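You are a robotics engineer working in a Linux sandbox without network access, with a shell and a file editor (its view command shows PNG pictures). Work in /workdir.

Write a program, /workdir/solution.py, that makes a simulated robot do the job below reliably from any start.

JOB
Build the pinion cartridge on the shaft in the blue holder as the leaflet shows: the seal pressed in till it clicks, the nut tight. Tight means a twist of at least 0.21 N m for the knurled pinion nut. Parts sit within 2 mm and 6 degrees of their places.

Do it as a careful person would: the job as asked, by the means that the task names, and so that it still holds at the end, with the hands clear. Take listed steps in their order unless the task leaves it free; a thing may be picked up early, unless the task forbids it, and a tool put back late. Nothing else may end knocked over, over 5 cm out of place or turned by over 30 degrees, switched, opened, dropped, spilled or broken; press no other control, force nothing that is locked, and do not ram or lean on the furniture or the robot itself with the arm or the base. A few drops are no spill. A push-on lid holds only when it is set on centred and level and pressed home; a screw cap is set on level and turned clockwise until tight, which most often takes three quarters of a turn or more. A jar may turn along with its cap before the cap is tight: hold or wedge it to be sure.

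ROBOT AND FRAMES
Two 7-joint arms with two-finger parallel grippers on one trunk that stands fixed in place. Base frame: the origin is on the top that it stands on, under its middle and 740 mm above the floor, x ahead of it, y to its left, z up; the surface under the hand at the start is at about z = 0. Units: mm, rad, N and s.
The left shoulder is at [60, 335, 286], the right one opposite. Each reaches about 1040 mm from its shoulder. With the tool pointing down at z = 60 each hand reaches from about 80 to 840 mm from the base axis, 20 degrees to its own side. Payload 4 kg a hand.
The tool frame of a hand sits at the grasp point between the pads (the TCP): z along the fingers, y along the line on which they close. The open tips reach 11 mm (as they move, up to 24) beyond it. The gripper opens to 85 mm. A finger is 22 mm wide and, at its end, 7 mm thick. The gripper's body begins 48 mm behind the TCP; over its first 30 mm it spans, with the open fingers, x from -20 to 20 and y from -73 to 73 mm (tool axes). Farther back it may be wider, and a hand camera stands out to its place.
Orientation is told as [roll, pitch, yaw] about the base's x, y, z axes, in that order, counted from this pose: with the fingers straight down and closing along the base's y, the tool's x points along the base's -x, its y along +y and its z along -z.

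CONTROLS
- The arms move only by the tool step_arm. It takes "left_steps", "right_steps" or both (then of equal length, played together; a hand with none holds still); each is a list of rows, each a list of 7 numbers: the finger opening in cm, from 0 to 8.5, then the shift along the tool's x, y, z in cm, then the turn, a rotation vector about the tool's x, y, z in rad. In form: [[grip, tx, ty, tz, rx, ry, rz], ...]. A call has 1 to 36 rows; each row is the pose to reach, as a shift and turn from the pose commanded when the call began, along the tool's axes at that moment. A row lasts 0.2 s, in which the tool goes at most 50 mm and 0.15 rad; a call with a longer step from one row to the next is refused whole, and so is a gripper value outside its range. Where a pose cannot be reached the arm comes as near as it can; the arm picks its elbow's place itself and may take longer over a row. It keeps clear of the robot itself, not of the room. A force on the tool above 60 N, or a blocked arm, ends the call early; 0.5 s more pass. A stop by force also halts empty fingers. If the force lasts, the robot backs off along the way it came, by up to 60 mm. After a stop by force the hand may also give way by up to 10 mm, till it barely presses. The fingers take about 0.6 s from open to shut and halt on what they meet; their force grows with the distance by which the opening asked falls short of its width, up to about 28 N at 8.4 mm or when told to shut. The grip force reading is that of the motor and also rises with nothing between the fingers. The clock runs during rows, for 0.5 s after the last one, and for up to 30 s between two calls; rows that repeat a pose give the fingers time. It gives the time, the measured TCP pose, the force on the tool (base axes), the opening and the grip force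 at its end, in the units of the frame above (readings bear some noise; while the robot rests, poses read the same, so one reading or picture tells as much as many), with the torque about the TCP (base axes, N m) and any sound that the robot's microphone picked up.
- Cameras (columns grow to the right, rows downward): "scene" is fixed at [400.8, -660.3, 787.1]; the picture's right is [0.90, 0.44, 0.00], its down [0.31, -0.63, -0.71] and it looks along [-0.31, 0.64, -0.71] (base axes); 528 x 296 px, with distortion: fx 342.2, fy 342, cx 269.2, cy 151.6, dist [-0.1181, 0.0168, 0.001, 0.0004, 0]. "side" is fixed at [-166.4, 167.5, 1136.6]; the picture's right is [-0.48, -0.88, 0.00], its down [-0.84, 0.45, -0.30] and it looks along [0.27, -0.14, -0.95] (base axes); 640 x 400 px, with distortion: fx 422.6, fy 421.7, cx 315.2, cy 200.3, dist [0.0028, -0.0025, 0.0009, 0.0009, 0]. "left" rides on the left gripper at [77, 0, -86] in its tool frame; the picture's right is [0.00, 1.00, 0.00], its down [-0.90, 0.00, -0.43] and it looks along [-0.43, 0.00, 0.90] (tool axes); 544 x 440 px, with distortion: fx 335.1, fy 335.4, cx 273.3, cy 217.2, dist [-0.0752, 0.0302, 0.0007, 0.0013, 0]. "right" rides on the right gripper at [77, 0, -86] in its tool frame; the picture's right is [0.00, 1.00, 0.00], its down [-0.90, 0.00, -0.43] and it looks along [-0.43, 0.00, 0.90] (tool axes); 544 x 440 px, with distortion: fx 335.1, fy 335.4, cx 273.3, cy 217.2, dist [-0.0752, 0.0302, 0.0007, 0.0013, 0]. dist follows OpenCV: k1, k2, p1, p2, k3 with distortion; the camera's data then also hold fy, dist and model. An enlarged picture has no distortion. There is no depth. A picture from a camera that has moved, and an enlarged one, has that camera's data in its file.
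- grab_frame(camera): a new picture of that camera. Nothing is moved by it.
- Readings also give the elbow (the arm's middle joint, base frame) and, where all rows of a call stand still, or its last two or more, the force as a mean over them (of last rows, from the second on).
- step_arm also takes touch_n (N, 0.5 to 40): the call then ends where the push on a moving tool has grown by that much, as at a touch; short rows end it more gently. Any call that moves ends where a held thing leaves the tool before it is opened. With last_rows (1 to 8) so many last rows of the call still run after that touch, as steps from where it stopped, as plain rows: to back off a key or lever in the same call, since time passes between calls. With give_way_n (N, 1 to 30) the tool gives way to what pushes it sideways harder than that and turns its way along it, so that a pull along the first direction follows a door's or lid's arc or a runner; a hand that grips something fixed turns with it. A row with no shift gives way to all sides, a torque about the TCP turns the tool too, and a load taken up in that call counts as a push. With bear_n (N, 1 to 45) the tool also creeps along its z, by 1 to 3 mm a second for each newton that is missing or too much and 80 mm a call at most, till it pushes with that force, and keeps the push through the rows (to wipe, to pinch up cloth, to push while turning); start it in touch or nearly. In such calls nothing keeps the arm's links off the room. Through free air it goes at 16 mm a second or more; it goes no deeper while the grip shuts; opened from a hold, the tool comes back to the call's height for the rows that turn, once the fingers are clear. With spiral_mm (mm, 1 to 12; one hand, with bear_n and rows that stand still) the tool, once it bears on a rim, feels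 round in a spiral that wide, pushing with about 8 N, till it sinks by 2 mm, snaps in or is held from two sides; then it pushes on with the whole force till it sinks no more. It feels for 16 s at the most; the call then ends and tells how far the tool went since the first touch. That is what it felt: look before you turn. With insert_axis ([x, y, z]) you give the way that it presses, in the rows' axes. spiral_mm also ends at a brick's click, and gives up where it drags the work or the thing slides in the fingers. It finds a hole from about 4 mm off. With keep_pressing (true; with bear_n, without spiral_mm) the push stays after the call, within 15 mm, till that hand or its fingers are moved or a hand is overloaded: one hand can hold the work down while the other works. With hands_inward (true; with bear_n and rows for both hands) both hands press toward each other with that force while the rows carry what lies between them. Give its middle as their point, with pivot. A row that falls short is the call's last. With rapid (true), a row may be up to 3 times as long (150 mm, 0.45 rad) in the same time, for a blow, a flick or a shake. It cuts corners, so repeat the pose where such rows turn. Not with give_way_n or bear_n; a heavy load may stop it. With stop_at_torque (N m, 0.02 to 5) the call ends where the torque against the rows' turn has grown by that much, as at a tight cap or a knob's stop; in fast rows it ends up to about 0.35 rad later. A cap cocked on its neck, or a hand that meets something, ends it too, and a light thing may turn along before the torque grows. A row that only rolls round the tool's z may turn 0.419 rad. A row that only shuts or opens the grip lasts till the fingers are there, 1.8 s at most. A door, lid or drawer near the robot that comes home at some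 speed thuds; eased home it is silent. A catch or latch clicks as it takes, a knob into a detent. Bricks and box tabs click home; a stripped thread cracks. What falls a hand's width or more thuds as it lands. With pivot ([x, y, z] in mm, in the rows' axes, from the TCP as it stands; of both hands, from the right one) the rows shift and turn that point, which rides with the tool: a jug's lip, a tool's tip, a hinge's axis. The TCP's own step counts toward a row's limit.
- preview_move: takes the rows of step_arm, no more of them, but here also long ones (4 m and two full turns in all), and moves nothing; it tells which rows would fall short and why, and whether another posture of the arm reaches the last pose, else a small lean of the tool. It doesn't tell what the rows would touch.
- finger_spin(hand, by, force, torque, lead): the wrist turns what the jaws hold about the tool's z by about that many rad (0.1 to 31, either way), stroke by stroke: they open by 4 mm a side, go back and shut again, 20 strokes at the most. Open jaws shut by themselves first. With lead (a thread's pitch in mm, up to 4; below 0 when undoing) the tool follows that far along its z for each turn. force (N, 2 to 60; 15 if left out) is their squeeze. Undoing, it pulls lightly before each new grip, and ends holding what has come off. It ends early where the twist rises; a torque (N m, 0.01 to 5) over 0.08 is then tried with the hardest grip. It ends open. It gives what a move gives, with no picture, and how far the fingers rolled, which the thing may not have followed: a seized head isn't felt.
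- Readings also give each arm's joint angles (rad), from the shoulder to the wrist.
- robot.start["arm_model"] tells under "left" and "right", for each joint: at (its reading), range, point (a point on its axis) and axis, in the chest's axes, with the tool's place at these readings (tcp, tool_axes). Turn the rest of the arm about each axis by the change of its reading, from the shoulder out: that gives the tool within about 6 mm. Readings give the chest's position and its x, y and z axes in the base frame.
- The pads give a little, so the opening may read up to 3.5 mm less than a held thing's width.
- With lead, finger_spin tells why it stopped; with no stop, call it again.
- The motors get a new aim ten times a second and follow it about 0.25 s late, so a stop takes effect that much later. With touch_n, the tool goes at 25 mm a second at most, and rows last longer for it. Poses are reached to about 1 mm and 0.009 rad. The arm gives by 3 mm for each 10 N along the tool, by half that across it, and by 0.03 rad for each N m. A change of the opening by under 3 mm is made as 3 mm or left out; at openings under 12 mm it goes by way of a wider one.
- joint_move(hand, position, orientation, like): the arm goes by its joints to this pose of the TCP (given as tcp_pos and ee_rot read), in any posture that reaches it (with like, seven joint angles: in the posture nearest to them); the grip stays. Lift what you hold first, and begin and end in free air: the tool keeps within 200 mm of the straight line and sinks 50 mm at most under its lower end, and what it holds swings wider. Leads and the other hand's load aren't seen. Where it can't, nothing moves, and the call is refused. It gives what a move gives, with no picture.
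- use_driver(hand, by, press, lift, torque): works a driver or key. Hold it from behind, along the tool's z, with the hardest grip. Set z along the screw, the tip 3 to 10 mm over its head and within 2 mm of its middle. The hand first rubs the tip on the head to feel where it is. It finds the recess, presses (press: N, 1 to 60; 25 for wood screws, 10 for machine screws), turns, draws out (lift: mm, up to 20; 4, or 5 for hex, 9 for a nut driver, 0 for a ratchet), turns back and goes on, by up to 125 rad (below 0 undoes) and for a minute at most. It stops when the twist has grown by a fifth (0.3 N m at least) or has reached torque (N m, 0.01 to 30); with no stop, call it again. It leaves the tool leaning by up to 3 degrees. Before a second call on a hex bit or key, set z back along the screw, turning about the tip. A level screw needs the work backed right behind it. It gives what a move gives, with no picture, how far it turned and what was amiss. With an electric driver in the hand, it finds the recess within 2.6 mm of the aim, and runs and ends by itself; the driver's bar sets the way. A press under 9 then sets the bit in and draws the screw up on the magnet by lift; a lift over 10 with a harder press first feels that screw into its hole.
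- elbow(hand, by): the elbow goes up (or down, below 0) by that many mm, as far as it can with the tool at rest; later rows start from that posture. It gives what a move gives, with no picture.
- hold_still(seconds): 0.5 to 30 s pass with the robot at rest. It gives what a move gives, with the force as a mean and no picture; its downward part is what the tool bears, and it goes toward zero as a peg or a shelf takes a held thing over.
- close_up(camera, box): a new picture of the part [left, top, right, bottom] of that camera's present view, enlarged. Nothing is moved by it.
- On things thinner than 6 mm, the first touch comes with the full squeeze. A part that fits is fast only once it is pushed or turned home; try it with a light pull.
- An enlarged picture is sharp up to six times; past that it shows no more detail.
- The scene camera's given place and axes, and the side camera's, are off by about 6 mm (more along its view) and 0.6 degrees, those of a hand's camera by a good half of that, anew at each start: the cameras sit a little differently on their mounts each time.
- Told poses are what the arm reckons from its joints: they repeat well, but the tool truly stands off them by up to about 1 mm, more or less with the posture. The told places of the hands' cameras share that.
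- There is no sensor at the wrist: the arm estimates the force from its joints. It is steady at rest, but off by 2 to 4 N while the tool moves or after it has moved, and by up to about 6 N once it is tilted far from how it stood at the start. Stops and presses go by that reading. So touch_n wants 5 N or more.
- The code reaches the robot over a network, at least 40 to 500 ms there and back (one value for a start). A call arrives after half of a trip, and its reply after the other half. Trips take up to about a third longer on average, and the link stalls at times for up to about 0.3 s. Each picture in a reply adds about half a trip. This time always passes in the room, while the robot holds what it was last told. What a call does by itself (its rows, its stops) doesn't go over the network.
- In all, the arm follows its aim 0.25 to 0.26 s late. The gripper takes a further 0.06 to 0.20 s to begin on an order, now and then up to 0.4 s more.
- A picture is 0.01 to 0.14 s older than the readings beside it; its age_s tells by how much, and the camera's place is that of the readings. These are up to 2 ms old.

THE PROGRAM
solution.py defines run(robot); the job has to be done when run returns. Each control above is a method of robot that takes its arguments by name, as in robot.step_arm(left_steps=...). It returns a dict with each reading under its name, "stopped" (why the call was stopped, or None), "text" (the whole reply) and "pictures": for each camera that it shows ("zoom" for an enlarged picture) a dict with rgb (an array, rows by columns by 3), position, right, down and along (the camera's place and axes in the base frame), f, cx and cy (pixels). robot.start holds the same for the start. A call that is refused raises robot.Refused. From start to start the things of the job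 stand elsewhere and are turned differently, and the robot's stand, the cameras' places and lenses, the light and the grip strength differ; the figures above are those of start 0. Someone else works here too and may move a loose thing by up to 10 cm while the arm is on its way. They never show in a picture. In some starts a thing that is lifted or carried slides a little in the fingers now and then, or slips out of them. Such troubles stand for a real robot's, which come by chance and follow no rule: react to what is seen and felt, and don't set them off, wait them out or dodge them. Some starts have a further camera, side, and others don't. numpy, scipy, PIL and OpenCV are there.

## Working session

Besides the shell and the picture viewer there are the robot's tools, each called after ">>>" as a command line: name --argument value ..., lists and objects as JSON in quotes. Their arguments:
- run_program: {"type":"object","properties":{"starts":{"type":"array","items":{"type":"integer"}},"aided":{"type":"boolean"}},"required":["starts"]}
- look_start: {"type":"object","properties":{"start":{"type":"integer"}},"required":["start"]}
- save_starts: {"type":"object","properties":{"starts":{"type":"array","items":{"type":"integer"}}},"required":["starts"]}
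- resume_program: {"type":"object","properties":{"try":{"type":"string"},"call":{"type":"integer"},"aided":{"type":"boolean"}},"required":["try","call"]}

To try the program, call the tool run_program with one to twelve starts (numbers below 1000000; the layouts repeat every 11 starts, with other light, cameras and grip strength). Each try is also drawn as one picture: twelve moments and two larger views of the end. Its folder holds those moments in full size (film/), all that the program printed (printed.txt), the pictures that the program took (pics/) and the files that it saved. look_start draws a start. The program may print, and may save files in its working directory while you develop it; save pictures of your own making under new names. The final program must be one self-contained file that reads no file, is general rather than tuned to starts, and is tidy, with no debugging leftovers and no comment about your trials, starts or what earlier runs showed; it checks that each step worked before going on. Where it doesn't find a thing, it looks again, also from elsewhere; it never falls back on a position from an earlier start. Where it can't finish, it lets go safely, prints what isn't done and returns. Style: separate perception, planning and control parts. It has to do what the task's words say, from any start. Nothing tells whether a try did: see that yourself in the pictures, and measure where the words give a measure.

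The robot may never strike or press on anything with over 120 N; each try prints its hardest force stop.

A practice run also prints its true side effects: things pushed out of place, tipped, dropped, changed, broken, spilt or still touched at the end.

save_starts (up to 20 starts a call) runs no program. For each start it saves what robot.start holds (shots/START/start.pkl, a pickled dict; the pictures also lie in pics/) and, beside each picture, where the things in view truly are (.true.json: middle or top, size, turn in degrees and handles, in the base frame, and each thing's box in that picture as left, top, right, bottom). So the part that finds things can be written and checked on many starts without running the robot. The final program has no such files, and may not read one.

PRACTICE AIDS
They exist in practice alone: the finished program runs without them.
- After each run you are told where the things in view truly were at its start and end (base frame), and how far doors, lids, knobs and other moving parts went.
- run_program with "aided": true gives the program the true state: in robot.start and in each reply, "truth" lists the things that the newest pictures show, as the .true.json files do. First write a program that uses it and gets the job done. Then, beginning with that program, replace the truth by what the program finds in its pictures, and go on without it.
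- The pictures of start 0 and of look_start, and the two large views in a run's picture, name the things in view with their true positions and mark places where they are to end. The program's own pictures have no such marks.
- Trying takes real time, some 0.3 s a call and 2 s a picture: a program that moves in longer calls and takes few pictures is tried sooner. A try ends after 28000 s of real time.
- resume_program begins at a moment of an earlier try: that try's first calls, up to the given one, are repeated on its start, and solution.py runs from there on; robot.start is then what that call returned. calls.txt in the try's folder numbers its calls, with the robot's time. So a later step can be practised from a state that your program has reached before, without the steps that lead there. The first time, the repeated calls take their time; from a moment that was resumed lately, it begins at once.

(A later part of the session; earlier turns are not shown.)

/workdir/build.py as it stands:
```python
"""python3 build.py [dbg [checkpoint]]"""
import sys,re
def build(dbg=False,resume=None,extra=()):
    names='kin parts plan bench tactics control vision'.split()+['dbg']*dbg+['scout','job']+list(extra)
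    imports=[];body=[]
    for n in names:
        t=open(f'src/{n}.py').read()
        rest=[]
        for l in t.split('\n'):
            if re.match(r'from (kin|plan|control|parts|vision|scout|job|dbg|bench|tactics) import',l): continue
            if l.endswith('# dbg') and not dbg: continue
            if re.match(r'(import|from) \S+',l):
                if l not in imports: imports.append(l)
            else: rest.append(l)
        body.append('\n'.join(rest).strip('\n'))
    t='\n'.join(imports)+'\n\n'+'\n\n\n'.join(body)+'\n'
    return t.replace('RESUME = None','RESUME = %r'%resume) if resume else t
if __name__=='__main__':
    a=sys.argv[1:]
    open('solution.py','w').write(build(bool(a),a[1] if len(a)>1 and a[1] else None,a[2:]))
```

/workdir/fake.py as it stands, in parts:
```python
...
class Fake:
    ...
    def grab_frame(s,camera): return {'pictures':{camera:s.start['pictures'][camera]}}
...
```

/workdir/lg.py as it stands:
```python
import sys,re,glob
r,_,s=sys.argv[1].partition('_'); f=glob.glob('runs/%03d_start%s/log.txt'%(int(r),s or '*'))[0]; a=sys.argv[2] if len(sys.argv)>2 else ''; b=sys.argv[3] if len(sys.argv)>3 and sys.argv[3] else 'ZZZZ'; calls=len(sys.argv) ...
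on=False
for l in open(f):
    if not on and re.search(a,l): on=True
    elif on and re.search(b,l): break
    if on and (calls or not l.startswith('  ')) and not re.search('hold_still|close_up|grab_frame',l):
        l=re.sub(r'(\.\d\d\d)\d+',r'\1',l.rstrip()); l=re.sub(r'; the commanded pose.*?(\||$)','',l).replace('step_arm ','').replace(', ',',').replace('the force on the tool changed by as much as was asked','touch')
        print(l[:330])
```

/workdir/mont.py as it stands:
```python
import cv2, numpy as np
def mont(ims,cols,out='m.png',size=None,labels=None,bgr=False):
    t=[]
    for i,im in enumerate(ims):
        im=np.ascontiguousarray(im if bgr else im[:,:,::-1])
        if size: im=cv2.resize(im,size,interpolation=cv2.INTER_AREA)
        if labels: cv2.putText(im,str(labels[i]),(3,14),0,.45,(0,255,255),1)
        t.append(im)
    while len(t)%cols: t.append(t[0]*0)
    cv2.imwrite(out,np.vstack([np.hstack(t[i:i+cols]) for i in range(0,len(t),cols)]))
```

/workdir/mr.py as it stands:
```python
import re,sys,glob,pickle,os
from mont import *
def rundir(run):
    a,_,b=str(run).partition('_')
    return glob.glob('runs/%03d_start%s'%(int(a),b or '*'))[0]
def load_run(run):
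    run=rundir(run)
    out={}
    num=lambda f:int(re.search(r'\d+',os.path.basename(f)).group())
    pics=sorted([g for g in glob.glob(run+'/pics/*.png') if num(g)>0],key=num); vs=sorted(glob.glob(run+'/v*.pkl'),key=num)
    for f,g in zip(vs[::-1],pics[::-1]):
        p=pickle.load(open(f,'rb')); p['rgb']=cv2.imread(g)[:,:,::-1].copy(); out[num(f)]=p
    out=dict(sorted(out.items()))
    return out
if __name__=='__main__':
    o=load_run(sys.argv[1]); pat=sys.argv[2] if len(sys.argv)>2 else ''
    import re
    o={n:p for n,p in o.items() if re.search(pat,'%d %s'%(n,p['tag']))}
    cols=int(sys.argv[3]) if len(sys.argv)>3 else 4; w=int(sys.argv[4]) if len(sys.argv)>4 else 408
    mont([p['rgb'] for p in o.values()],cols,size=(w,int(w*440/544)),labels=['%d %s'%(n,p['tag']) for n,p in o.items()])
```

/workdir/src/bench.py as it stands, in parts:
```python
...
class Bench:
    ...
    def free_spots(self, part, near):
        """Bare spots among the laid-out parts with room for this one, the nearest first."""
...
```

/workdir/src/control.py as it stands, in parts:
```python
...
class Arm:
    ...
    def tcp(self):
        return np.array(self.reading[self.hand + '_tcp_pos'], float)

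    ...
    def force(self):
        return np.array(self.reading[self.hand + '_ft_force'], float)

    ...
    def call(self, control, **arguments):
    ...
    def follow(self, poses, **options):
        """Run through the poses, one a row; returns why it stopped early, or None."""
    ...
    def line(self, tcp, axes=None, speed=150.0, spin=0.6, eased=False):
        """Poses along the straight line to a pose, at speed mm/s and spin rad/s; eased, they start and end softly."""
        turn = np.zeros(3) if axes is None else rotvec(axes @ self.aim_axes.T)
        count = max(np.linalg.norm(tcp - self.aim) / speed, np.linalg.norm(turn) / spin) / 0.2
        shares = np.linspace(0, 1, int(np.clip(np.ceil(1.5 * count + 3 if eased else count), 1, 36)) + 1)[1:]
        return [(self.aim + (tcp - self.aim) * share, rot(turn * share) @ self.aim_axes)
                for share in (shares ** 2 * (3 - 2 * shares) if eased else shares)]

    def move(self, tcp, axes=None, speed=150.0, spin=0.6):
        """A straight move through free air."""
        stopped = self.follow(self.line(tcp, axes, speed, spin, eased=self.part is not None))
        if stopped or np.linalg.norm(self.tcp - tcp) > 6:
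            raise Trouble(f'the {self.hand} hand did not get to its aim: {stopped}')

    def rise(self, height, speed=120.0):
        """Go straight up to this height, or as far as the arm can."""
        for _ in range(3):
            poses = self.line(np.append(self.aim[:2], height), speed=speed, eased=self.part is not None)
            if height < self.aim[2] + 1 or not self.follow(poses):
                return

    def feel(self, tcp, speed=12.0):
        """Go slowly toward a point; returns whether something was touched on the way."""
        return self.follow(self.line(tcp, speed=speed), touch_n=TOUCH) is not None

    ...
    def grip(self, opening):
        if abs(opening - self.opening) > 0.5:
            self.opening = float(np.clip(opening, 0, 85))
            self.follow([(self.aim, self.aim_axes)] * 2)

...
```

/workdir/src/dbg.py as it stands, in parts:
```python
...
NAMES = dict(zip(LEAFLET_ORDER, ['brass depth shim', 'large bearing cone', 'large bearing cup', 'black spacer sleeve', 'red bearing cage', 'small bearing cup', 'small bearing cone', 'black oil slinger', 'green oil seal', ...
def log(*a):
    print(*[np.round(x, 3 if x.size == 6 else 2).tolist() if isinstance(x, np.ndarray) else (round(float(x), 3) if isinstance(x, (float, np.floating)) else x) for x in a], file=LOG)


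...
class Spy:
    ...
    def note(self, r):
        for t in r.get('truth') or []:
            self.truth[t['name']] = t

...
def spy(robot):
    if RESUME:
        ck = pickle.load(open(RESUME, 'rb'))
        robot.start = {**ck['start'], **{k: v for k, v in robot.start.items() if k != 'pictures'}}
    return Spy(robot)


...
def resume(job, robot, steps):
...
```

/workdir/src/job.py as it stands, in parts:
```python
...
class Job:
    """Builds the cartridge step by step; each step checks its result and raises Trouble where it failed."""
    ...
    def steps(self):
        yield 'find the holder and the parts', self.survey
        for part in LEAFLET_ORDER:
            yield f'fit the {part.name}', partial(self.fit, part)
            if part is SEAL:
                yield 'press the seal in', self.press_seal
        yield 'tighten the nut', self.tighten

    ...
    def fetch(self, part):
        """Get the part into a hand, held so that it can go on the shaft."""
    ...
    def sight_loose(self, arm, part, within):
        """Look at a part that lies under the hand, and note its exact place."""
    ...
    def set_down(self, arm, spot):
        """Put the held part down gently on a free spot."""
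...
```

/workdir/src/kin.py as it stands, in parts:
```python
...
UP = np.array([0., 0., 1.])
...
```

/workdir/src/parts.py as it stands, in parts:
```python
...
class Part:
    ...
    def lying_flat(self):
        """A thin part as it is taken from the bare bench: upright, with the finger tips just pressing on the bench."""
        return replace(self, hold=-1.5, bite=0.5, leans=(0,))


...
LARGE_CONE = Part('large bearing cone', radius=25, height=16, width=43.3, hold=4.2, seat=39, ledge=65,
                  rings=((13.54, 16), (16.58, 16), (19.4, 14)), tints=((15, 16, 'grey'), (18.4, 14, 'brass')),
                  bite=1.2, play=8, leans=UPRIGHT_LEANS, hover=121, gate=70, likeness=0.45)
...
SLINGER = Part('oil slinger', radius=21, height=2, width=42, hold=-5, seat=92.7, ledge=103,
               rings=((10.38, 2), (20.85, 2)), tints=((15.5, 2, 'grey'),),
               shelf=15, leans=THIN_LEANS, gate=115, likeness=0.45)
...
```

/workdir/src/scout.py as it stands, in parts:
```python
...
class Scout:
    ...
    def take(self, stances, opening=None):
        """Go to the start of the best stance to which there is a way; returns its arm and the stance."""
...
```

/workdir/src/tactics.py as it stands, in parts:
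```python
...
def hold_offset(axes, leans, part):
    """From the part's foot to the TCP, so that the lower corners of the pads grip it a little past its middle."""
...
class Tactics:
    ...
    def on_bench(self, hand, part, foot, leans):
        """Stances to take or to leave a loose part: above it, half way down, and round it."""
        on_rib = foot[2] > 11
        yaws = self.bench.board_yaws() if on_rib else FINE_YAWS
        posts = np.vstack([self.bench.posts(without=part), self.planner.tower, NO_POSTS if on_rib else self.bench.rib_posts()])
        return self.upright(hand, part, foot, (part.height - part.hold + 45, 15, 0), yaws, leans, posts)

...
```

```bash
cd /workdir && python3 lg.py 39_136 'DONE fit the brass' 'DONE fit the large bearing cone' c 2>/dev/null | head -42 | cut -c1-200; cat lathe.py | head -40; head -40 src/exp9.py
```

```text
===== DONE fit the brass shim ck 2 call 76 t 124.9 cpu 25
   77 left  t 127.7 [184.5,-327.1,195.1] [0.002,0.526,0.522] F [0.9,-2.3,-0.7] w 52.0 0.1
   78 joint_move left  t 134.3 [311.0,-248.1,190.8] [0.054,0.171,2.344] F [0.3,-2.1,-0.5] w 52.0 0.1
   79 joint_move left  t 136.5 [136.7,-231.7,82.9] [0.0,0.039,2.44] F [1.3,-1.1,-0.8] w 52.0 0.1
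pick left 2.443 0.035 2.086 [1.45,0.81,-0.0,1.39,0.03,0.92,-0.77]
    truth 81 [[140.0,-233.0,8.0],-102.0,0,[0.0,16.0]]
loose [140.75,-232.2,0.11] 0.917 [0.980,0.920,0.850]
   82 left  t 139.2 [140.6,-231.5,49.5] [0.002,0.039,2.44] F [-0.6,0.6,0.4] w 52.0 0.0
   83 left {'touch_n': 6.0} t 141.2 [140.3,-231.2,26.3] [0.002,0.039,2.44] F [0.4,-0.5,-0.5] w 52.0 0.1
    truth 85 [[140.0,-233.0,8.0],-102.0,0,[0.0,16.0]]
loose [140.72,-232.35,0.35] 0.934 [0.980,0.939,0.879]
   86 left  t 144.3 [140.1,-232.1,28.9] [0.005,0.04,2.447] F [0.0,0.3,3.8] w 41.6 36.0
   87 left  t 146.4 [139.4,-232.4,40.1] [0.002,0.038,2.449] F [0.7,-0.4,0.0] w 24.8 0.2 stopped in row 7 (left hand): the held thing left the tool
TROUBLE fit the large bearing cone the large bearing cone slipped out of the fingers
   88 left  t 147.9 [139.4,-232.4,40.0] [0.002,0.038,2.447] F [0.5,-0.6,-0.6] w 52.0 0.0
   89 left  t 149.7 [139.3,-232.3,137.3] [0.002,0.038,2.447] F [1.6,-0.6,-0.5] w 52.0 0.1
   90 left  t 151.5 [139.2,-232.3,137.2] [0.002,0.038,2.447] F [1.5,-0.5,-0.9] w 84.8 0.0
   91 joint_move left  t 153.6 [156.6,-139.1,302.4] [0.002,0.159,2.255] F [1.1,-1.3,-0.6] w 84.8 0.0
    truth 93 [[141.0,-234.0,8.0],-96.0,0,[0.0,16.0]]
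survey left [194.52,-188.15,399.92] None
    truth 94 [[141.0,-234.0,8.0],-96.0,0,[0.0,16.0]]
recognise [141.46,-233.71,0.0] large bearing cone 0.94 [0.990,0.990,0.850] -0.853
recognise [141.46,-233.71,0.0] large bearing cup 0.454 [0.319,0.629] -2.368
   95 left  t 159.9 [156.5,-139.3,302.2] [0.0,0.159,2.255] F [1.2,-1.4,-0.8] w 52.0 0.0
   96 joint_move left  t 162.1 [140.5,-233.3,82.4] [0.002,0.038,2.445] F [1.1,-1.2,0.6] w 52.0 0.1
pick left 2.443 0.035 2.78 [1.44,0.81,-0.0,1.38,0.03,0.92,-0.76]
    truth 98 [[141.0,-234.0,8.0],-96.0,0,[0.0,16.0]]
loose [141.21,-233.69,-0.02] 0.928 [0.990,0.959,0.829]
   99 left  t 164.8 [140.8,-233.2,49.7] [-0.002,0.035,2.443] F [-0.1,-1.5,0.2] w 52.0 0.1
   100 left {'touch_n': 6.0} t 166.7 [140.7,-233.2,25.6] [-0.002,0.035,2.443] F [0.5,-0.3,1.4] w 52.0 0.0
    truth 102 [[141.0,-234.0,8.0],-96.0,0,[0.0,16.0]]
loose [141.01,-233.66,0.27] 0.945 [0.980,0.949,0.910]
   103 left  t 170.1 [140.9,-233.2,26.3] [-0.002,0.036,2.444] F [0.2,-0.2,2.4] w 42.8 36.3
   104 left  t 171.8 [140.1,-233.0,40.0] [-0.002,0.035,2.445] F [1.4,-0.5,0.8] w 24.8 0.0 stopped in row 7 (left hand): the held thing left the tool
TROUBLE fit the large bearing cone the large bearing cone slipped out of the fingers
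   105 left  t 173.3 [140.0,-233.0,39.9] [0.0,0.035,2.443] F [1.3,-0.8,0.7] w 52.0 0.0
   106 left  t 175.0 [140.0,-233.3,135.7] [0.0,0.037,2.444] F [0.4,0.2,-1.8] w 52.0 0.1
   107 left  t 176.9 [140.0,-233.3,135.4] [0.0,0.035,2.443] F [0.4,0.1,-2.0] w 84.8 0.2
   108 joint_move left  t 179.5 [151.9,-186.3,292.1] [0.002,0.241,1.913] F [0.5,-1.4,-0.2] w 84.8 0.1
    truth 110 [[140.0,-236.0,8.0],-95.0,0,[0.0,16.0]]
survey left [168.57,-237.37,393.74] None
    truth 111 [[140.0,-236.0,8.0],-95.0,0,[0.0,16.0]]
import pickle, sys; from mont import *; from ld import *; from base import *
from scipy import ndimage as ndi
def lathe(pic,c,rs,zs,n=180):
    im=cv2.GaussianBlur(pic['rgb'].astype(np.float32),(0,0),.9); im=np.sqrt(im+5)
    gx=cv2.Sobel(im,cv2.CV_32F,1,0)/8; gy=cv2.Sobel(im,cv2.CV_32F,0,1)/8
    a=np.linspace(0,2*np.pi,n,endpoint=False)
    out=np.zeros((len(zs),len(rs)))
    for i,z in enumerate(zs):
        P=np.stack([c[0]+rs[:,None]*np.cos(a),c[1]+rs[:,None]*np.sin(a),np.full((len(rs),n),z)],-1)
        uv=project(pic,P.reshape(-1,3)).reshape(len(rs),n,2).astype(np.float32)
        t=np.roll(uv,-1,1)-np.roll(uv,1,1); t/=np.linalg.norm(t,axis=2,keepdims=True)
        X=cv2.remap(gx,uv[...,0],uv[...,1],cv2.INTER_LINEAR); Y=cv2.remap(gy,uv[...,0],uv[...,1],cv2.INTER_LINEAR)
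        gn=np.linalg.norm(X*t[...,1:]-Y*t[...,:1],axis=2); gt=np.linalg.norm(X*t[...,:1]+Y*t[...,1:],axis=2)
        e=np.clip(gn-3*gt,0,None); out[i]=(e/(e+.12)).mean(1)
    return out
def measure(pic,c,rmax,z0,z1,k=14):
    c=np.array(c[:2],float); v=c-pic['position'][:2]; v/=np.linalg.norm(v); s=np.array([-v[1],v[0]])
    rs=np.arange(4,rmax,.25); zs=np.arange(z0,z1,.5)
    for st,n in((.5,7),(.125,3)):
        ds=np.arange(-n,n+1)*st; sc=[(lathe(pic,c+s*d,rs,zs,90)**4).sum() for d in ds]; c=c+s*ds[np.argmax(sc)]
    rs=np.arange(4,rmax,.1); zs=np.arange(z0,z1,.1); L=lathe(pic,c,rs,zs)
    pk=np.argwhere((L==ndi.maximum_filter(L,(9,7)))); pk=sorted(pk,key=lambda p:-L[p[0],p[1]])[:k]
    return c,[(round(rs[j],1),round(zs[i],1),round(L[i,j],2)) for i,j in pk]
if __name__=='__main__':
    o=pickle.load(open('runs/007_start0/geo1.pkl','rb')); d,T=load(0)
    for (n,ov),pic in o.items():
        if n.startswith('shaft'):
            if n=='shaftlow': continue
            c,pk=measure(pic,(180,-30),18,25,138,22)
        else:
            t=T[n]; c,pk=measure(pic,t['centre'],t['size'][0]/2+2,t['foot_top_z'][0]-6,t['foot_top_z'][1]+6,9)
        print(n,ov,c.round(1),' '.join('(%.1f,%.1f|%.2f)'%p for p in sorted(pk,key=lambda p:-p[1])))
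def run(robot):
    robot = spy(robot)
    job = Job(robot)
    bench, part, T = job.bench, LARGE_CONE, robot.truth
    hold = T.get('pinion shaft', dict(centre=(120, -20) if T[NAMES[part]]['centre'][0] > 200 else (120, 30)))
    bench.note_holder(np.array(hold['centre'][:2]), 0.0)
    for p, n in NAMES.items():
        if n in T:
            bench.note(p, np.append(T[n]['centre'][:2], p.shelf))
    bench.close_survey()
    configs = [(12, 43.3, 4.5, 1.5), (20, 43, 5.5, 2.5), (-20, 43, 5, 1.5), (28, 43, 6, 2.5), (8, 43.3, 4, 1), (20, 42, 7, 4)]
    arm = None
    for k in range(30):
        lean, width, hold, bite = configs[k % len(configs)]
        gap = 12
        for key, v in dict(width=width, hold=hold, bite=bite).items():
            object.__setattr__(part, key, v)
        out = []
        try:
            if arm:
                robot.grab_frame(camera=arm.hand)
            foot = np.append(T[NAMES[part]]['centre'][:2], 0)
            if T[NAMES[part]]['tilt'] > 5 or T[NAMES[part]]['foot_top_z'][0] < -3:
                break
            bench.note(part, foot)
            job.planner.whim = 0.5
            sts = [s for h in ([arm.hand] if arm else HANDS) for s in job.tactics.on_bench(h, part, foot, [np.radians(lean)])]
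            arm, st = job.scout.take(sts, width + gap)
            arm.move(st.points[1] + 6 * UP)
            robot.grab_frame(camera=arm.hand)
            f0 = arm.force[2]
            arm.move(st.points[2], speed=30)
            out += ['dz', arm.tcp[2] - st.points[2][2]]
            arm.grip(width - 18)
            out += ['w', arm.width, 'dz', arm.tcp[2] - st.points[2][2], 'F', arm.force[2] - f0, 'gf', arm.reading[arm.hand + '_grip_force']]
            arm.part = part
            arm.move(st.points[2] + 10 * UP, speed=60)
            out += ['lift', arm.width]
            a = arm.aim.copy()
            arm.follow([(a + d * UP, arm.aim_axes) for d in (25, 0, 25, 0, 0)])
```

```bash
cd /workdir && python3 - <<'E'
from mr import *
ims=[];lab=[]
o=load_run('39_136')
for n in (81,85,94): ims.append(o[n]['rgb']); lab.append(str(n))
o=load_run('39_138')
ks=[n for n,p in o.items() if p['tag']=='sight_held large bearing cone']
for n in ks[:1]: ims.append(o[n]['rgb']); lab.append(str(n))
mont(ims,2,size=(640,518),labels=lab)
E
ls runs/007_start0 | head -30; ls old | head -50
```

```text
calls.txt
film
film.png
geo1.pkl
pics
printed.txt
solution.py
src_0345
src_035
src_0640
```

View /workdir/m.png

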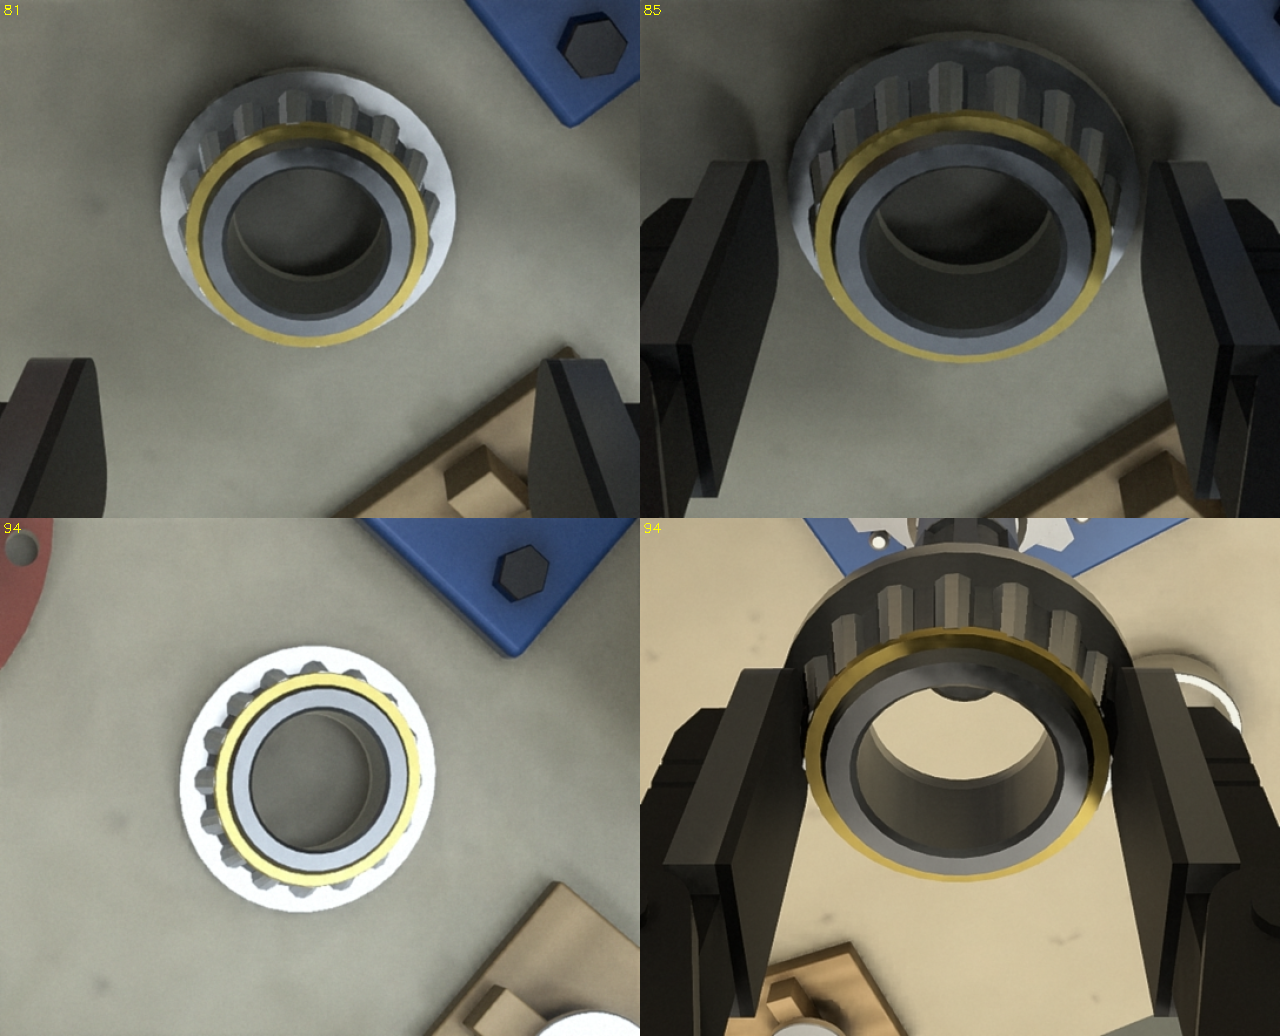

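```bash
cd /workdir && cat > src/exp14.py <<'E'
CONFIGS = [  # lean, width, hold, bite, squeeze, play
    (2, 43.3, 4.2, 1.2, 2.5, 8), (2, 43.3, 4.2, 1.2, 5, 8),
    (0, 50, -1.5, .5, 3, 7), (0, 50, -4, .5, 3, 7), (0, 50, -4, .5, 18, 7), (0, 50, -6, .5, 3, 7), (0, 50, 0, .5, 2, 7),
    (10, 43.3, 4.2, 1.2, 18, 8), (10, 43.3, 4.2, 1.2, 3, 8), (0, 43.3, 1.5, .5, 3, 8), (0, 43.3, 1.5, .5, 18, 8),
    (0, 40, 11, .5, 3, 10), (0, 40, 11, .5, 18, 10), (0, 33.2, 13, .5, 3, 8), (0, 33.2, 12, .5, 18, 8),
    (20, 50, -2, .3, 3, 7)]


def trials(job, robot, base, configs):
    bench, T = job.bench, robot.truth
    arm = job.arms['left']
    for lean, width, hold, bite, squeeze, play in configs:
        part = replace(base, width=width, hold=hold, bite=bite, squeeze=squeeze, play=play)
        out = []
        try:
            job.planner.whim = 0.3
            arm, st = job.scout.take(job.tactics.on_bench(arm.hand, part, bench.places[part], [np.radians(lean)]), part.opening)
            job.sight_loose(arm, part, 14)
            t = T[NAMES[part]]
            if t['tilt'] > 5:
                break
            aim = bench.places[part] + hold_offset(st.turns[0], st.lean, part)
            arm.move(aim + 8 * UP)
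            f0 = arm.force[2]
            arm.follow(arm.line(aim, speed=15))
            out += ['dz', arm.tcp[2] - aim[2], 'F', arm.force[2] - f0]
            arm.aim = aim
            arm.opening = width - squeeze
            arm.call('step_arm', **{arm.hand + '_steps': [[arm.opening / 10, 0, 0, 0, 0, 0, 0]] * 2})
            out += ['w', arm.width, 'dz', arm.tcp[2] - aim[2], 'F', arm.force[2] - f0, 'gf', arm.reading[arm.hand + '_grip_force']]
            arm.follow(arm.line(aim + 14 * UP, speed=30))
            out += ['lift', arm.width]
            a = arm.aim.copy()
            arm.follow([(a + d * UP, arm.aim_axes) for d in (20, 0, 20, 0, 0)])
            arm.call('hold_still', seconds=4)
            robot.grab_frame(camera=arm.hand)
            out += ['shaken', arm.width, T[NAMES[part]]['foot_top_z'], T[NAMES[part]]['tilt']]
            arm.feel(aim + 0.5 * UP)
            arm.grip(part.opening)
            arm.rise(aim[2] + 40)
        except Trouble as e:
            out += [str(e)]
        log('TRIAL', (lean, width, hold, squeeze), *out)


def run(robot):
    robot = spy(robot)
    job = Job(robot)
    resume(job, robot, list(job.steps()))
    trials(job, robot, LARGE_CONE, CONFIGS)
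E
python3 build.py dbg /workdir/runs/039_start136/ck_2.pk exp14
```

```text
(no output)
```

>>> resume_program --try "039_start136" --call 76 --aided true

```text
start 136: the program ran to its end; ended at 458 s after 220 calls; force stops 0; side effects: none; picture: runs/040_start136/film.png
truly, at the start (base frame, mm): brass depth shim middle [57.0, -105.0, 16.0], turned -88.0 degrees; large bearing cone middle [140.0, -233.0, 8.0], turned -102.0 degrees; large bearing cup middle [246.0, -100.0, 7.0], turned -108.0 degrees; black spacer sleeve middle [271.0, 12.0, 11.0], turned -52.0 degrees; red bearing cage middle [242.0, -213.0, 30.0], turned -89.0 degrees; small bearing cup middle [246.0, -426.0, 6.0], turned -59.0 degrees; small bearing cone middle [140.0, -547.0, 8.0], turned -82.0 degrees; black oil slinger middle [59.0, -167.0, 16.0], turned -88.0 degrees; splined drive flange middle [228.0, -523.0, 13.0], turned -82.0 degrees; pinion washer middle [61.0, -225.0, 17.0], turned -88.0 degrees; green oil seal middle [62.0, -436.0, 6.0], turned -59.0 degrees; knurled pinion nut middle [11.0, -598.0, 8.0], turned -126.0 degrees; pinion leaflet middle [458.0, -408.0, 133.0], turned -77.0 degrees; pinion shaft middle [180.0, -330.0, 70.0], turned -90.0 degrees
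truly, at the end (base frame, mm): brass depth shim middle [180.0, -330.0, 39.0], turned -42.0 degrees; large bearing cone middle [134.0, -235.0, 8.0], turned -118.0 degrees; black spacer sleeve middle [271.0, 12.0, 11.0], turned -52.0 degrees; red bearing cage middle [242.0, -213.0, 30.0], turned -89.0 degrees; small bearing cup middle [246.0, -426.0, 6.0], turned -59.0 degrees; small bearing cone middle [140.0, -547.0, 8.0], turned -82.0 degrees; black oil slinger middle [59.0, -167.0, 16.0], turned -88.0 degrees; splined drive flange middle [228.0, -523.0, 13.0], turned -82.0 degrees; pinion washer middle [61.0, -225.0, 17.0], turned -88.0 degrees; green oil seal middle [62.0, -436.0, 6.0], turned -59.0 degrees; knurled pinion nut middle [11.0, -598.0, 8.0], turned -126.0 degrees; pinion shaft middle [180.0, -330.0, 70.0], turned -90.0 degrees; shim board middle [59.0, -167.0, 8.0], turned -88.0 degrees; pinion leaflet middle [458.0, -408.0, 133.0], turned -77.0 degrees
```

```bash
cd /workdir && grep TRIAL runs/040*/log.txt | cut -c1-200
```

```text
TRIAL (2, 43.3, 4.2, 2.5) dz -0.092 F 0.2 w 43.2 dz 0.108 F -0.2 gf 18.9 lift 50.4 shaken 40.4 [0.0, 16.0] 0
TRIAL (2, 43.3, 4.2, 5) dz 0.208 F 2.0 w 43.2 dz 0.408 F 1.8 gf 17.3 lift 38.0 shaken 38.4 [0.0, 16.0] 0
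TRIAL (0, 50, -1.5, 3) dz 0.1 F 1.8 w 49.6 dz 1.5 F 2.9 gf 17.1 lift 49.6 shaken 49.6 [12.0, 29.0] 0
TRIAL (0, 50, -4, 3) dz 2.6 F 4.9 w 49.6 dz 4.1 F 7.0 gf 17.8 lift 49.6 shaken 49.6 [10.0, 26.0] 0
TRIAL (0, 50, -4, 18) dz 2.6 F 3.1 w 49.6 dz 4.3 F 5.8 gf 33.9 lift 49.6 shaken 49.6 [10.0, 26.0] 0
TRIAL (0, 50, -6, 3) dz 4.6 F 7.0 w 49.6 dz 6.2 F 8.8 gf 17.9 lift 49.6 shaken 49.6 [8.0, 24.0] 0
TRIAL (0, 50, 0, 2) dz 0.1 F -1.0 w 49.2 dz 0.1 F -0.8 gf 17.3 lift 49.2 shaken 49.2 [14.0, 30.0] 0
TRIAL (10, 43.3, 4.2, 18) dz -0.281 F -1.1 w 42.8 dz 0.619 F 0.8 gf 36.0 lift 25.2 shaken 24.8 [0.0, 16.0] 0
TRIAL (10, 43.3, 4.2, 3) dz 0.319 F -0.2 w 42.4 dz 1.119 F 1.9 gf 17.3 lift 40.8 shaken 40.8 [0.0, 16.0] 0
TRIAL (0, 43.3, 1.5, 3) dz -0.205 F 1.7 w 43.2 dz 2.595 F 5.2 gf 17.4 lift 39.6 shaken 40.8 [0.0, 16.0] 0
TRIAL (0, 43.3, 1.5, 18) dz 0.095 F 0.2 w 42.8 dz 2.595 F 1.8 gf 35.5 lift 25.6 shaken 25.6 [0.0, 16.0] 0
TRIAL (0, 40, 11, 3) dz -0.2 F -0.5 w 39.6 dz 0.0 F -0.7 gf 17.7 lift 37.2 shaken 37.2 [0.0, 16.0] 0
TRIAL (0, 40, 11, 18) dz -0.4 F 1.1 w 39.6 dz -0.2 F 1.7 gf 35.5 lift 22.4 shaken 22.4 [0.0, 16.0] 0
TRIAL (0, 33.2, 13, 3) dz -0.248 F 0.5 w 30.4 dz 3.052 F 4.4 gf 0.6 lift 30.4 shaken 30.4 [0.0, 16.0] 0
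TRIAL (0, 33.2, 12, 18) dz 0.152 F 0.3 w 15.2 dz 4.952 F 5.6 gf 0.1 lift 15.2 shaken 15.2 [0.0, 16.0] 0
TRIAL (20, 50, -2, 3) dz 0.604 F 3.5 w 49.2 dz 2.704 F 4.4 gf 21.0 lift 49.2 shaken 49.2 [11.0, 27.0] 0
```

```bash
cd /workdir && python3 - <<'E'
t=open('src/exp14.py').read()
i=t.index('CONFIGS = ['); j=t.index('def trials')
t=t[:i]+'''CONFIGS = [  # lean, width, hold, bite, squeeze, play
    (30, 50, -1.5, .6, 18, 8), (30, 50, -1.5, .6, 4, 8), (30, 50, -1, 1.2, 18, 8), (30, 50, -1, 1.2, 4, 8), (30, 50, -2, 0, 18, 8),
    (30, 50, -.5, 1.8, 18, 8), (30, 50, -.5, 1.8, 4, 8), (20, 50, -1.5, .6, 18, 8), (20, 50, -1, 1.2, 18, 8), (38, 50, -1.5, .8, 18, 8), (38, 50, -1.5, .8, 4, 8),
    (10, 50, -1.5, .6, 18, 8), (-15, 50, -1.5, .6, 18, 8), (2, 50, -1.5, .6, 18, 8)]
FLAT = [(0, 42, -1.5, .5, 3, 8), (0, 42, -4, .5, 3, 8), (0, 42, -7, .5, 3, 8), (0, 42, -4, .5, 1.5, 8), (0, 42, -7, .5, 18, 8), (0, 42, 0, .5, 2, 8),
        (10, 42, -3, .2, 3, 8), (20, 42, -3, .2, 3, 8), (5, 42, -3, .2, 3, 8)]


'''+t[j:]
t+='''    b, part = job.bench, SLINGER
    arm, _ = job.fetch(part)
    for spot in b.free_spots(part, b.first_places[part] * [1, 1, 0]):
        if job.tactics.on_bench(arm.hand, part, spot + 8 * UP, [arm.lean]) and job.tactics.on_bench('left', part.lying_flat(), spot, [0]):
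            break
    job.set_down(arm, spot + 8 * UP)
    b.note(part, spot)
    trials(job, robot, SLINGER, FLAT)
'''
open('src/exp14.py','w').write(t)
E
python3 build.py dbg /workdir/runs/039_start136/ck_2.pk exp14
```

```text
(no output)
```

>>> resume_program --try "039_start136" --call 76 --aided true

```text
start 136: the program ran to its end; ended at 641 s after 308 calls; force stops 0; side effects: none; picture: runs/041_start136/film.png
truly, at the start (base frame, mm): brass depth shim middle [57.0, -105.0, 16.0], turned -88.0 degrees; large bearing cone middle [140.0, -233.0, 8.0], turned -102.0 degrees; large bearing cup middle [246.0, -100.0, 7.0], turned -108.0 degrees; black spacer sleeve middle [271.0, 12.0, 11.0], turned -52.0 degrees; red bearing cage middle [242.0, -213.0, 30.0], turned -89.0 degrees; small bearing cup middle [246.0, -426.0, 6.0], turned -59.0 degrees; small bearing cone middle [140.0, -547.0, 8.0], turned -82.0 degrees; black oil slinger middle [59.0, -167.0, 16.0], turned -88.0 degrees; splined drive flange middle [228.0, -523.0, 13.0], turned -82.0 degrees; pinion washer middle [61.0, -225.0, 17.0], turned -88.0 degrees; green oil seal middle [62.0, -436.0, 6.0], turned -59.0 degrees; knurled pinion nut middle [11.0, -598.0, 8.0], turned -126.0 degrees; pinion leaflet middle [458.0, -408.0, 133.0], turned -77.0 degrees; pinion shaft middle [180.0, -330.0, 70.0], turned -90.0 degrees
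truly, at the end (base frame, mm): brass depth shim middle [180.0, -330.0, 39.0], turned -42.0 degrees; large bearing cone middle [146.0, -222.0, 8.0], turned -105.0 degrees; large bearing cup middle [246.0, -100.0, 7.0], turned -108.0 degrees; black spacer sleeve middle [271.0, 12.0, 11.0], turned -52.0 degrees; red bearing cage middle [242.0, -213.0, 30.0], turned -89.0 degrees; small bearing cup middle [246.0, -426.0, 6.0], turned -59.0 degrees; small bearing cone middle [140.0, -547.0, 8.0], turned -82.0 degrees; black oil slinger middle [132.0, -160.0, 1.0], turned -42.0 degrees; splined drive flange middle [228.0, -523.0, 13.0], turned -82.0 degrees; pinion washer middle [61.0, -225.0, 17.0], turned -88.0 degrees; green oil seal middle [62.0, -436.0, 6.0], turned -59.0 degrees; knurled pinion nut middle [11.0, -598.0, 8.0], turned -126.0 degrees; shim board middle [59.0, -167.0, 8.0], turned -88.0 degrees; pinion shaft middle [180.0, -330.0, 70.0], turned -90.0 degrees; pinion leaflet middle [458.0, -408.0, 133.0], turned -77.0 degrees
```

```bash
cd /workdir && grep TRIAL runs/041*/log.txt | cut -c1-200
```

```text
TRIAL (30, 50, -1.5, 18) dz 0.913 F 2.1 w 49.2 dz 2.513 F 6.4 gf 35.5 lift 49.2 shaken 49.2 [12.0, 28.0] 0
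TRIAL (30, 50, -1.5, 4) dz 0.813 F 2.0 w 49.2 dz 2.413 F 6.4 gf 17.3 lift 49.2 shaken 49.2 [12.0, 28.0] 0
TRIAL (30, 50, -1, 18) dz 0.813 F 2.0 w 49.2 dz 2.413 F 6.4 gf 36.1 lift 49.2 shaken 49.2 [12.0, 28.0] 0
TRIAL (30, 50, -1, 4) dz 0.713 F 2.4 w 49.2 dz 2.513 F 5.3 gf 17.6 lift 49.2 shaken 49.2 [12.0, 28.0] 0
TRIAL (30, 50, -2, 18) dz 0.313 F 2.2 w 49.2 dz 2.313 F 4.4 gf 35.8 lift 49.2 shaken 49.2 [12.0, 28.0] 0
TRIAL (30, 50, -0.5, 18) dz 1.013 F 3.1 w 49.2 dz 2.513 F 7.1 gf 35.7 lift 49.2 shaken 49.2 [12.0, 28.0] 0
TRIAL (30, 50, -0.5, 4) dz 0.713 F 3.3 w 49.2 dz 2.713 F 4.5 gf 20.6 lift 49.2 shaken 49.2 [11.0, 27.0] 0
TRIAL (20, 50, -1.5, 18) dz 0.404 F 2.8 w 49.2 dz 2.404 F 4.6 gf 36.1 lift 49.2 shaken 49.2 [12.0, 28.0] 0
TRIAL (20, 50, -1, 18) dz 0.504 F 1.8 w 49.2 dz 2.404 F 4.0 gf 35.7 lift 49.2 shaken 49.2 [12.0, 28.0] 0
TRIAL (38, 50, -1.5, 18) dz 0.979 F 2.3 w 49.2 dz 2.679 F 4.0 gf 34.1 lift 49.2 shaken 49.2 [11.0, 27.0] 0
TRIAL (38, 50, -1.5, 4) dz 0.979 F 3.5 w 49.2 dz 2.479 F 6.3 gf 17.3 lift 49.2 shaken 49.2 [11.0, 28.0] 0
TRIAL (10, 50, -1.5, 18) dz 0.309 F 1.3 w 49.2 dz 2.809 F 2.8 gf 35.5 lift 49.2 shaken 49.2 [11.0, 28.0] 1
TRIAL (-15, 50, -1.5, 18) the left hand did not get to its aim: None
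TRIAL (2, 50, -1.5, 18) it is no longer where it was
TRIAL (0, 42, -1.5, 3) dz 0.3 F 1.8 w 39.6 dz 3.1 F 5.6 gf 1.3 lift 39.2 shaken 39.2 [0.0, 2.0] 0
TRIAL (0, 42, -4, 3) dz 2.5 F 3.0 w 39.6 dz 5.6 F 0.3 gf 0.1 lift 39.2 shaken 39.2 [0.0, 2.0] 0
TRIAL (0, 42, -7, 3) dz 6.0 F 11.5 w 40.8 dz 7.2 F 12.1 gf 17.2 lift 38.8 shaken 38.8 [0.0, 2.0] 0
TRIAL (0, 42, -4, 1.5) dz 2.5 F 5.8 w 41.2 dz 4.3 F 7.6 gf 1.5 lift 40.8 shaken 40.8 [0.0, 2.0] 0
TRIAL (0, 42, -7, 18) dz 5.7 F 11.4 w 24.0 dz 10.0 F 17.9 gf 1.7 lift 23.6 shaken 23.6 [0.0, 2.0] 0
TRIAL (0, 42, 0, 2) dz 0.2 F -0.2 w 40.8 dz 0.4 F 1.7 gf 0.6 lift 40.4 shaken 40.4 [0.0, 2.0] 0
TRIAL (10, 42, -3, 3) dz 1.827 F 4.7 w 37.2 dz 4.627 F 8.9 gf 3.5 lift 39.2 shaken 39.2 [0.0, 2.0] 0
TRIAL (20, 42, -3, 3) dz 1.877 F 5.0 w 36.9 dz 4.677 F 8.4 gf 4.1 lift 38.8 shaken 38.8 [0.0, 2.0] 0
TRIAL (5, 42, -3, 3) dz 2.326 F 4.0 w 36.0 dz 5.126 F 6.3 gf 0.8 lift 39.6 shaken 39.6 [0.0, 2.0] 0
```

```bash
cd /workdir && ls && wc -l src/*.py && cat build.py && cat src/parts.py
```

```text
base.py
build.py
ed.py
fake.py
fake2.py
fake3.py
lathe.py
ld.py
lg.py
lg.sh
log.txt
m.png
m1.png
mont.py
mr.py
old
pics
runs
shots
solution.py
src
start0
t1.py
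t10.py
t11.py
t12.py
t13.py
t14.py
t15.py
t16.py
t17.py
t18.py
t19.py
t2.py
t20.py
t21.py
t22.py
t23.py
t24.py
t25.py
t26.py
t27.py
t28.py
t29.py
t3.py
t4.py
t5.py
t6.py
t7.py
t8.py
t9.py
vt.py
   124 src/bench.py
   191 src/control.py
   101 src/dbg.py
   112 src/exp1.py
    31 src/exp10.py
    22 src/exp11.py
    33 src/exp12.py
    25 src/exp13.py
    58 src/exp14.py
    56 src/exp2.py
    42 src/exp3.py
    47 src/exp4.py
     8 src/exp5.py
    18 src/exp6.py
     7 src/exp7.py
    37 src/exp8.py
    51 src/exp9.py
   304 src/job.py
   106 src/kin.py
    94 src/parts.py
   239 src/plan.py
   158 src/scout.py
   127 src/tactics.py
   283 src/vision.py
  2274 total
"""python3 build.py [dbg [checkpoint]]"""
import sys,re
def build(dbg=False,resume=None,extra=()):
    names='kin parts plan bench tactics control vision'.split()+['dbg']*dbg+['scout','job']+list(extra)
    imports=[];body=[]
    for n in names:
        t=open(f'src/{n}.py').read()
        rest=[]
        for l in t.split('\n'):
            if re.match(r'from (kin|plan|control|parts|vision|scout|job|dbg|bench|tactics) import',l): continue
            if l.endswith('# dbg') and not dbg: continue
            if re.match(r'(import|from) \S+',l):
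                if l not in imports: imports.append(l)
            else: rest.append(l)
        body.append('\n'.join(rest).strip('\n'))
    t='\n'.join(imports)+'\n\n'+'\n\n\n'.join(body)+'\n'
    return t.replace('RESUME = None','RESUME = %r'%resume) if resume else t
if __name__=='__main__':
    a=sys.argv[1:]
    open('solution.py','w').write(build(bool(a),a[1] if len(a)>1 and a[1] else None,a[2:]))
from dataclasses import dataclass, replace


@dataclass(frozen=True, eq=False)
class Part:
    """A turned part, in mm. Rings, tints and holes are placed by their radius and their height above its foot."""
    name: str
    radius: float
    height: float
    width: float            # across the place where it is gripped
    hold: float             # height from which the pads touch it
    seat: float             # height of its foot above the bench once it is set on
    ledge: float            # height above which the finger tips have to stay on the way there
    rings: tuple            # circular edges that show from above
    tints: tuple            # colours that show from above
    holes: tuple = ()       # circle of six bolt holes, and the radius of each
    shelf: float = 0.0      # height of the rib on which it is laid out
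    bite: float = 1.5       # how far the lower corners of the leaning pads reach below hold
    play: float = 14.0      # how much wider the fingers open to get round it
    squeeze: float = 18.0   # how much narrower than its width the fingers are told to close
    soft: bool = False      # whether it gives way to them
    leans: tuple = (30, 26, 34, 38)     # of the fingers, the best first: at 30 degrees the camera looks down the bore
    hover: float = 138.0    # height of its foot while it is centred on the shaft's tip
    gate: float = 0.0       # height of its foot where the shaft becomes a close fit
    leeway: float = 0.25    # how far off centre it may be there
    likeness: float = 0.55  # least score of its edges in place, where those of other parts look much the same

    def __hash__(self):
        return hash(self.name)

    def __eq__(self, other):
        return isinstance(other, Part) and self.name == other.name

    @property
    def opening(self):
        return self.width + self.play

    @property
    def gripped(self):
        """The opening of the fingers that hold it."""
        return self.width - self.soft * (self.squeeze - 1)

    @property
    def lowest(self):
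        """The height down to which its foot can be taken in the fingers."""
        return max(self.seat - 2, self.ledge + 1.5 + self.bite - self.hold)

    def lying_flat(self):
        """A thin part as it is taken from the bare bench: upright, with the finger tips just pressing on the bench."""
        return replace(self, hold=-1.5, bite=0.5, leans=(0,))


THIN_LEANS = (30, 26, 34, 38, 18, 44, 10)
# The large cone's taper squeezes out of leaning pads, so it is taken low down and nearly upright.
UPRIGHT_LEANS = (2, 6, 10, 13, 16, 20, -2, -6, -10)

SHIM = Part('brass shim', radius=19, height=1, width=38, hold=-5.5, seat=38, ledge=38,
            rings=((12.9, 1), (18.9, 1)), tints=((16, 1, 'brass'),),
            shelf=15, leans=THIN_LEANS, gate=70, likeness=0.33)
LARGE_CONE = Part('large bearing cone', radius=25, height=16, width=43.3, hold=4.2, seat=39, ledge=65,
                  rings=((13.54, 16), (16.58, 16), (19.4, 14)), tints=((15, 16, 'grey'), (18.4, 14, 'brass')),
                  bite=1.2, play=8, leans=UPRIGHT_LEANS, hover=121, gate=70, likeness=0.45)
LARGE_CUP = Part('large bearing cup', radius=26, height=13, width=52, hold=3.5, seat=42, ledge=38,
                 rings=((19.97, 13), (25.03, 13)), tints=((22.5, 13, 'grey'),), leeway=0.4, likeness=0.6)
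SLEEVE = Part('spacer sleeve', radius=16.5, height=22, width=33, hold=7.5, seat=55, ledge=55,
              rings=((13.68, 22), (16.2, 22)), tints=((14.8, 22, 'grey'),), leeway=0.4, likeness=0.63)
CAGE = Part('bearing cage', radius=41, height=59, width=59, hold=39.5, seat=44, ledge=52,
            rings=((26.2, 59), (29.4, 59)), tints=((27.8, 59, 'grey'), (24, 40, 'red')), holes=(36, 8, 3.25),
            leeway=0.4)
SMALL_CUP = Part('small bearing cup', radius=23.5, height=12, width=47, hold=5, seat=78, ledge=103,
                 rings=((20.45, 12), (23.05, 12)), tints=((21.7, 12, 'grey'),), hover=102.5, leeway=0.2, likeness=0.76)
SMALL_CONE = Part('small bearing cone', radius=22.6, height=15.5, width=45, hold=8, seat=77, ledge=103,
                  rings=((11, 15.7), (22.75, 15.7)), tints=((14, 15, 'grey'),), gate=115, likeness=0.58)
SLINGER = Part('oil slinger', radius=21, height=2, width=42, hold=-5, seat=92.7, ledge=103,
               rings=((10.38, 2), (20.85, 2)), tints=((15.5, 2, 'grey'),),
               shelf=15, leans=THIN_LEANS, gate=115, likeness=0.45)
SEAL = Part('oil seal', radius=28, height=13, width=56, hold=3.5, seat=97, ledge=103,
            rings=((20, 10), (28, 10)), tints=((24, 10, 'green'),), squeeze=13, soft=True, leeway=0.4)
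FLANGE = Part('drive flange', radius=28, height=25, width=56, hold=15.5, seat=94, ledge=105,
              rings=((10.45, 25), (27.75, 25)), tints=((15, 25, 'grey'),), holes=(22.1, 25, 3.15),
              bite=2.5, leeway=0.4, likeness=0.52)
WASHER = Part('washer', radius=15, height=3, width=30, hold=-4.5, seat=119, ledge=119,
              rings=((7.8, 3), (14.7, 3)), tints=((11, 3, 'grey'),), shelf=15, leans=THIN_LEANS, leeway=0.4)
NUT = Part('nut', radius=16, height=16, width=32, hold=6.5, seat=129.5, ledge=122,
           rings=((7.26, 16), (15.1, 16)), tints=((11, 16, 'brass'),), bite=3.5, leeway=0.4)
LEAFLET_ORDER = (SHIM, LARGE_CONE, LARGE_CUP, SLEEVE, CAGE, SMALL_CUP, SMALL_CONE, SLINGER, SEAL, FLANGE, WASHER, NUT)

SHAFT_TOP = 132.0
SHAFT_STEPS = ((7, 132), (10, 116), (12.5, 71))     # radius and top of the thread, the splines and the journal
TIP_RINGS = ((5.6, 0.0),)
SPLINE_RIDGE = (9.2, 116.0)
HOLDER_SIDE = 100.0
NUT_PITCH = 1.5
NUT_TIGHT = 121.5
```

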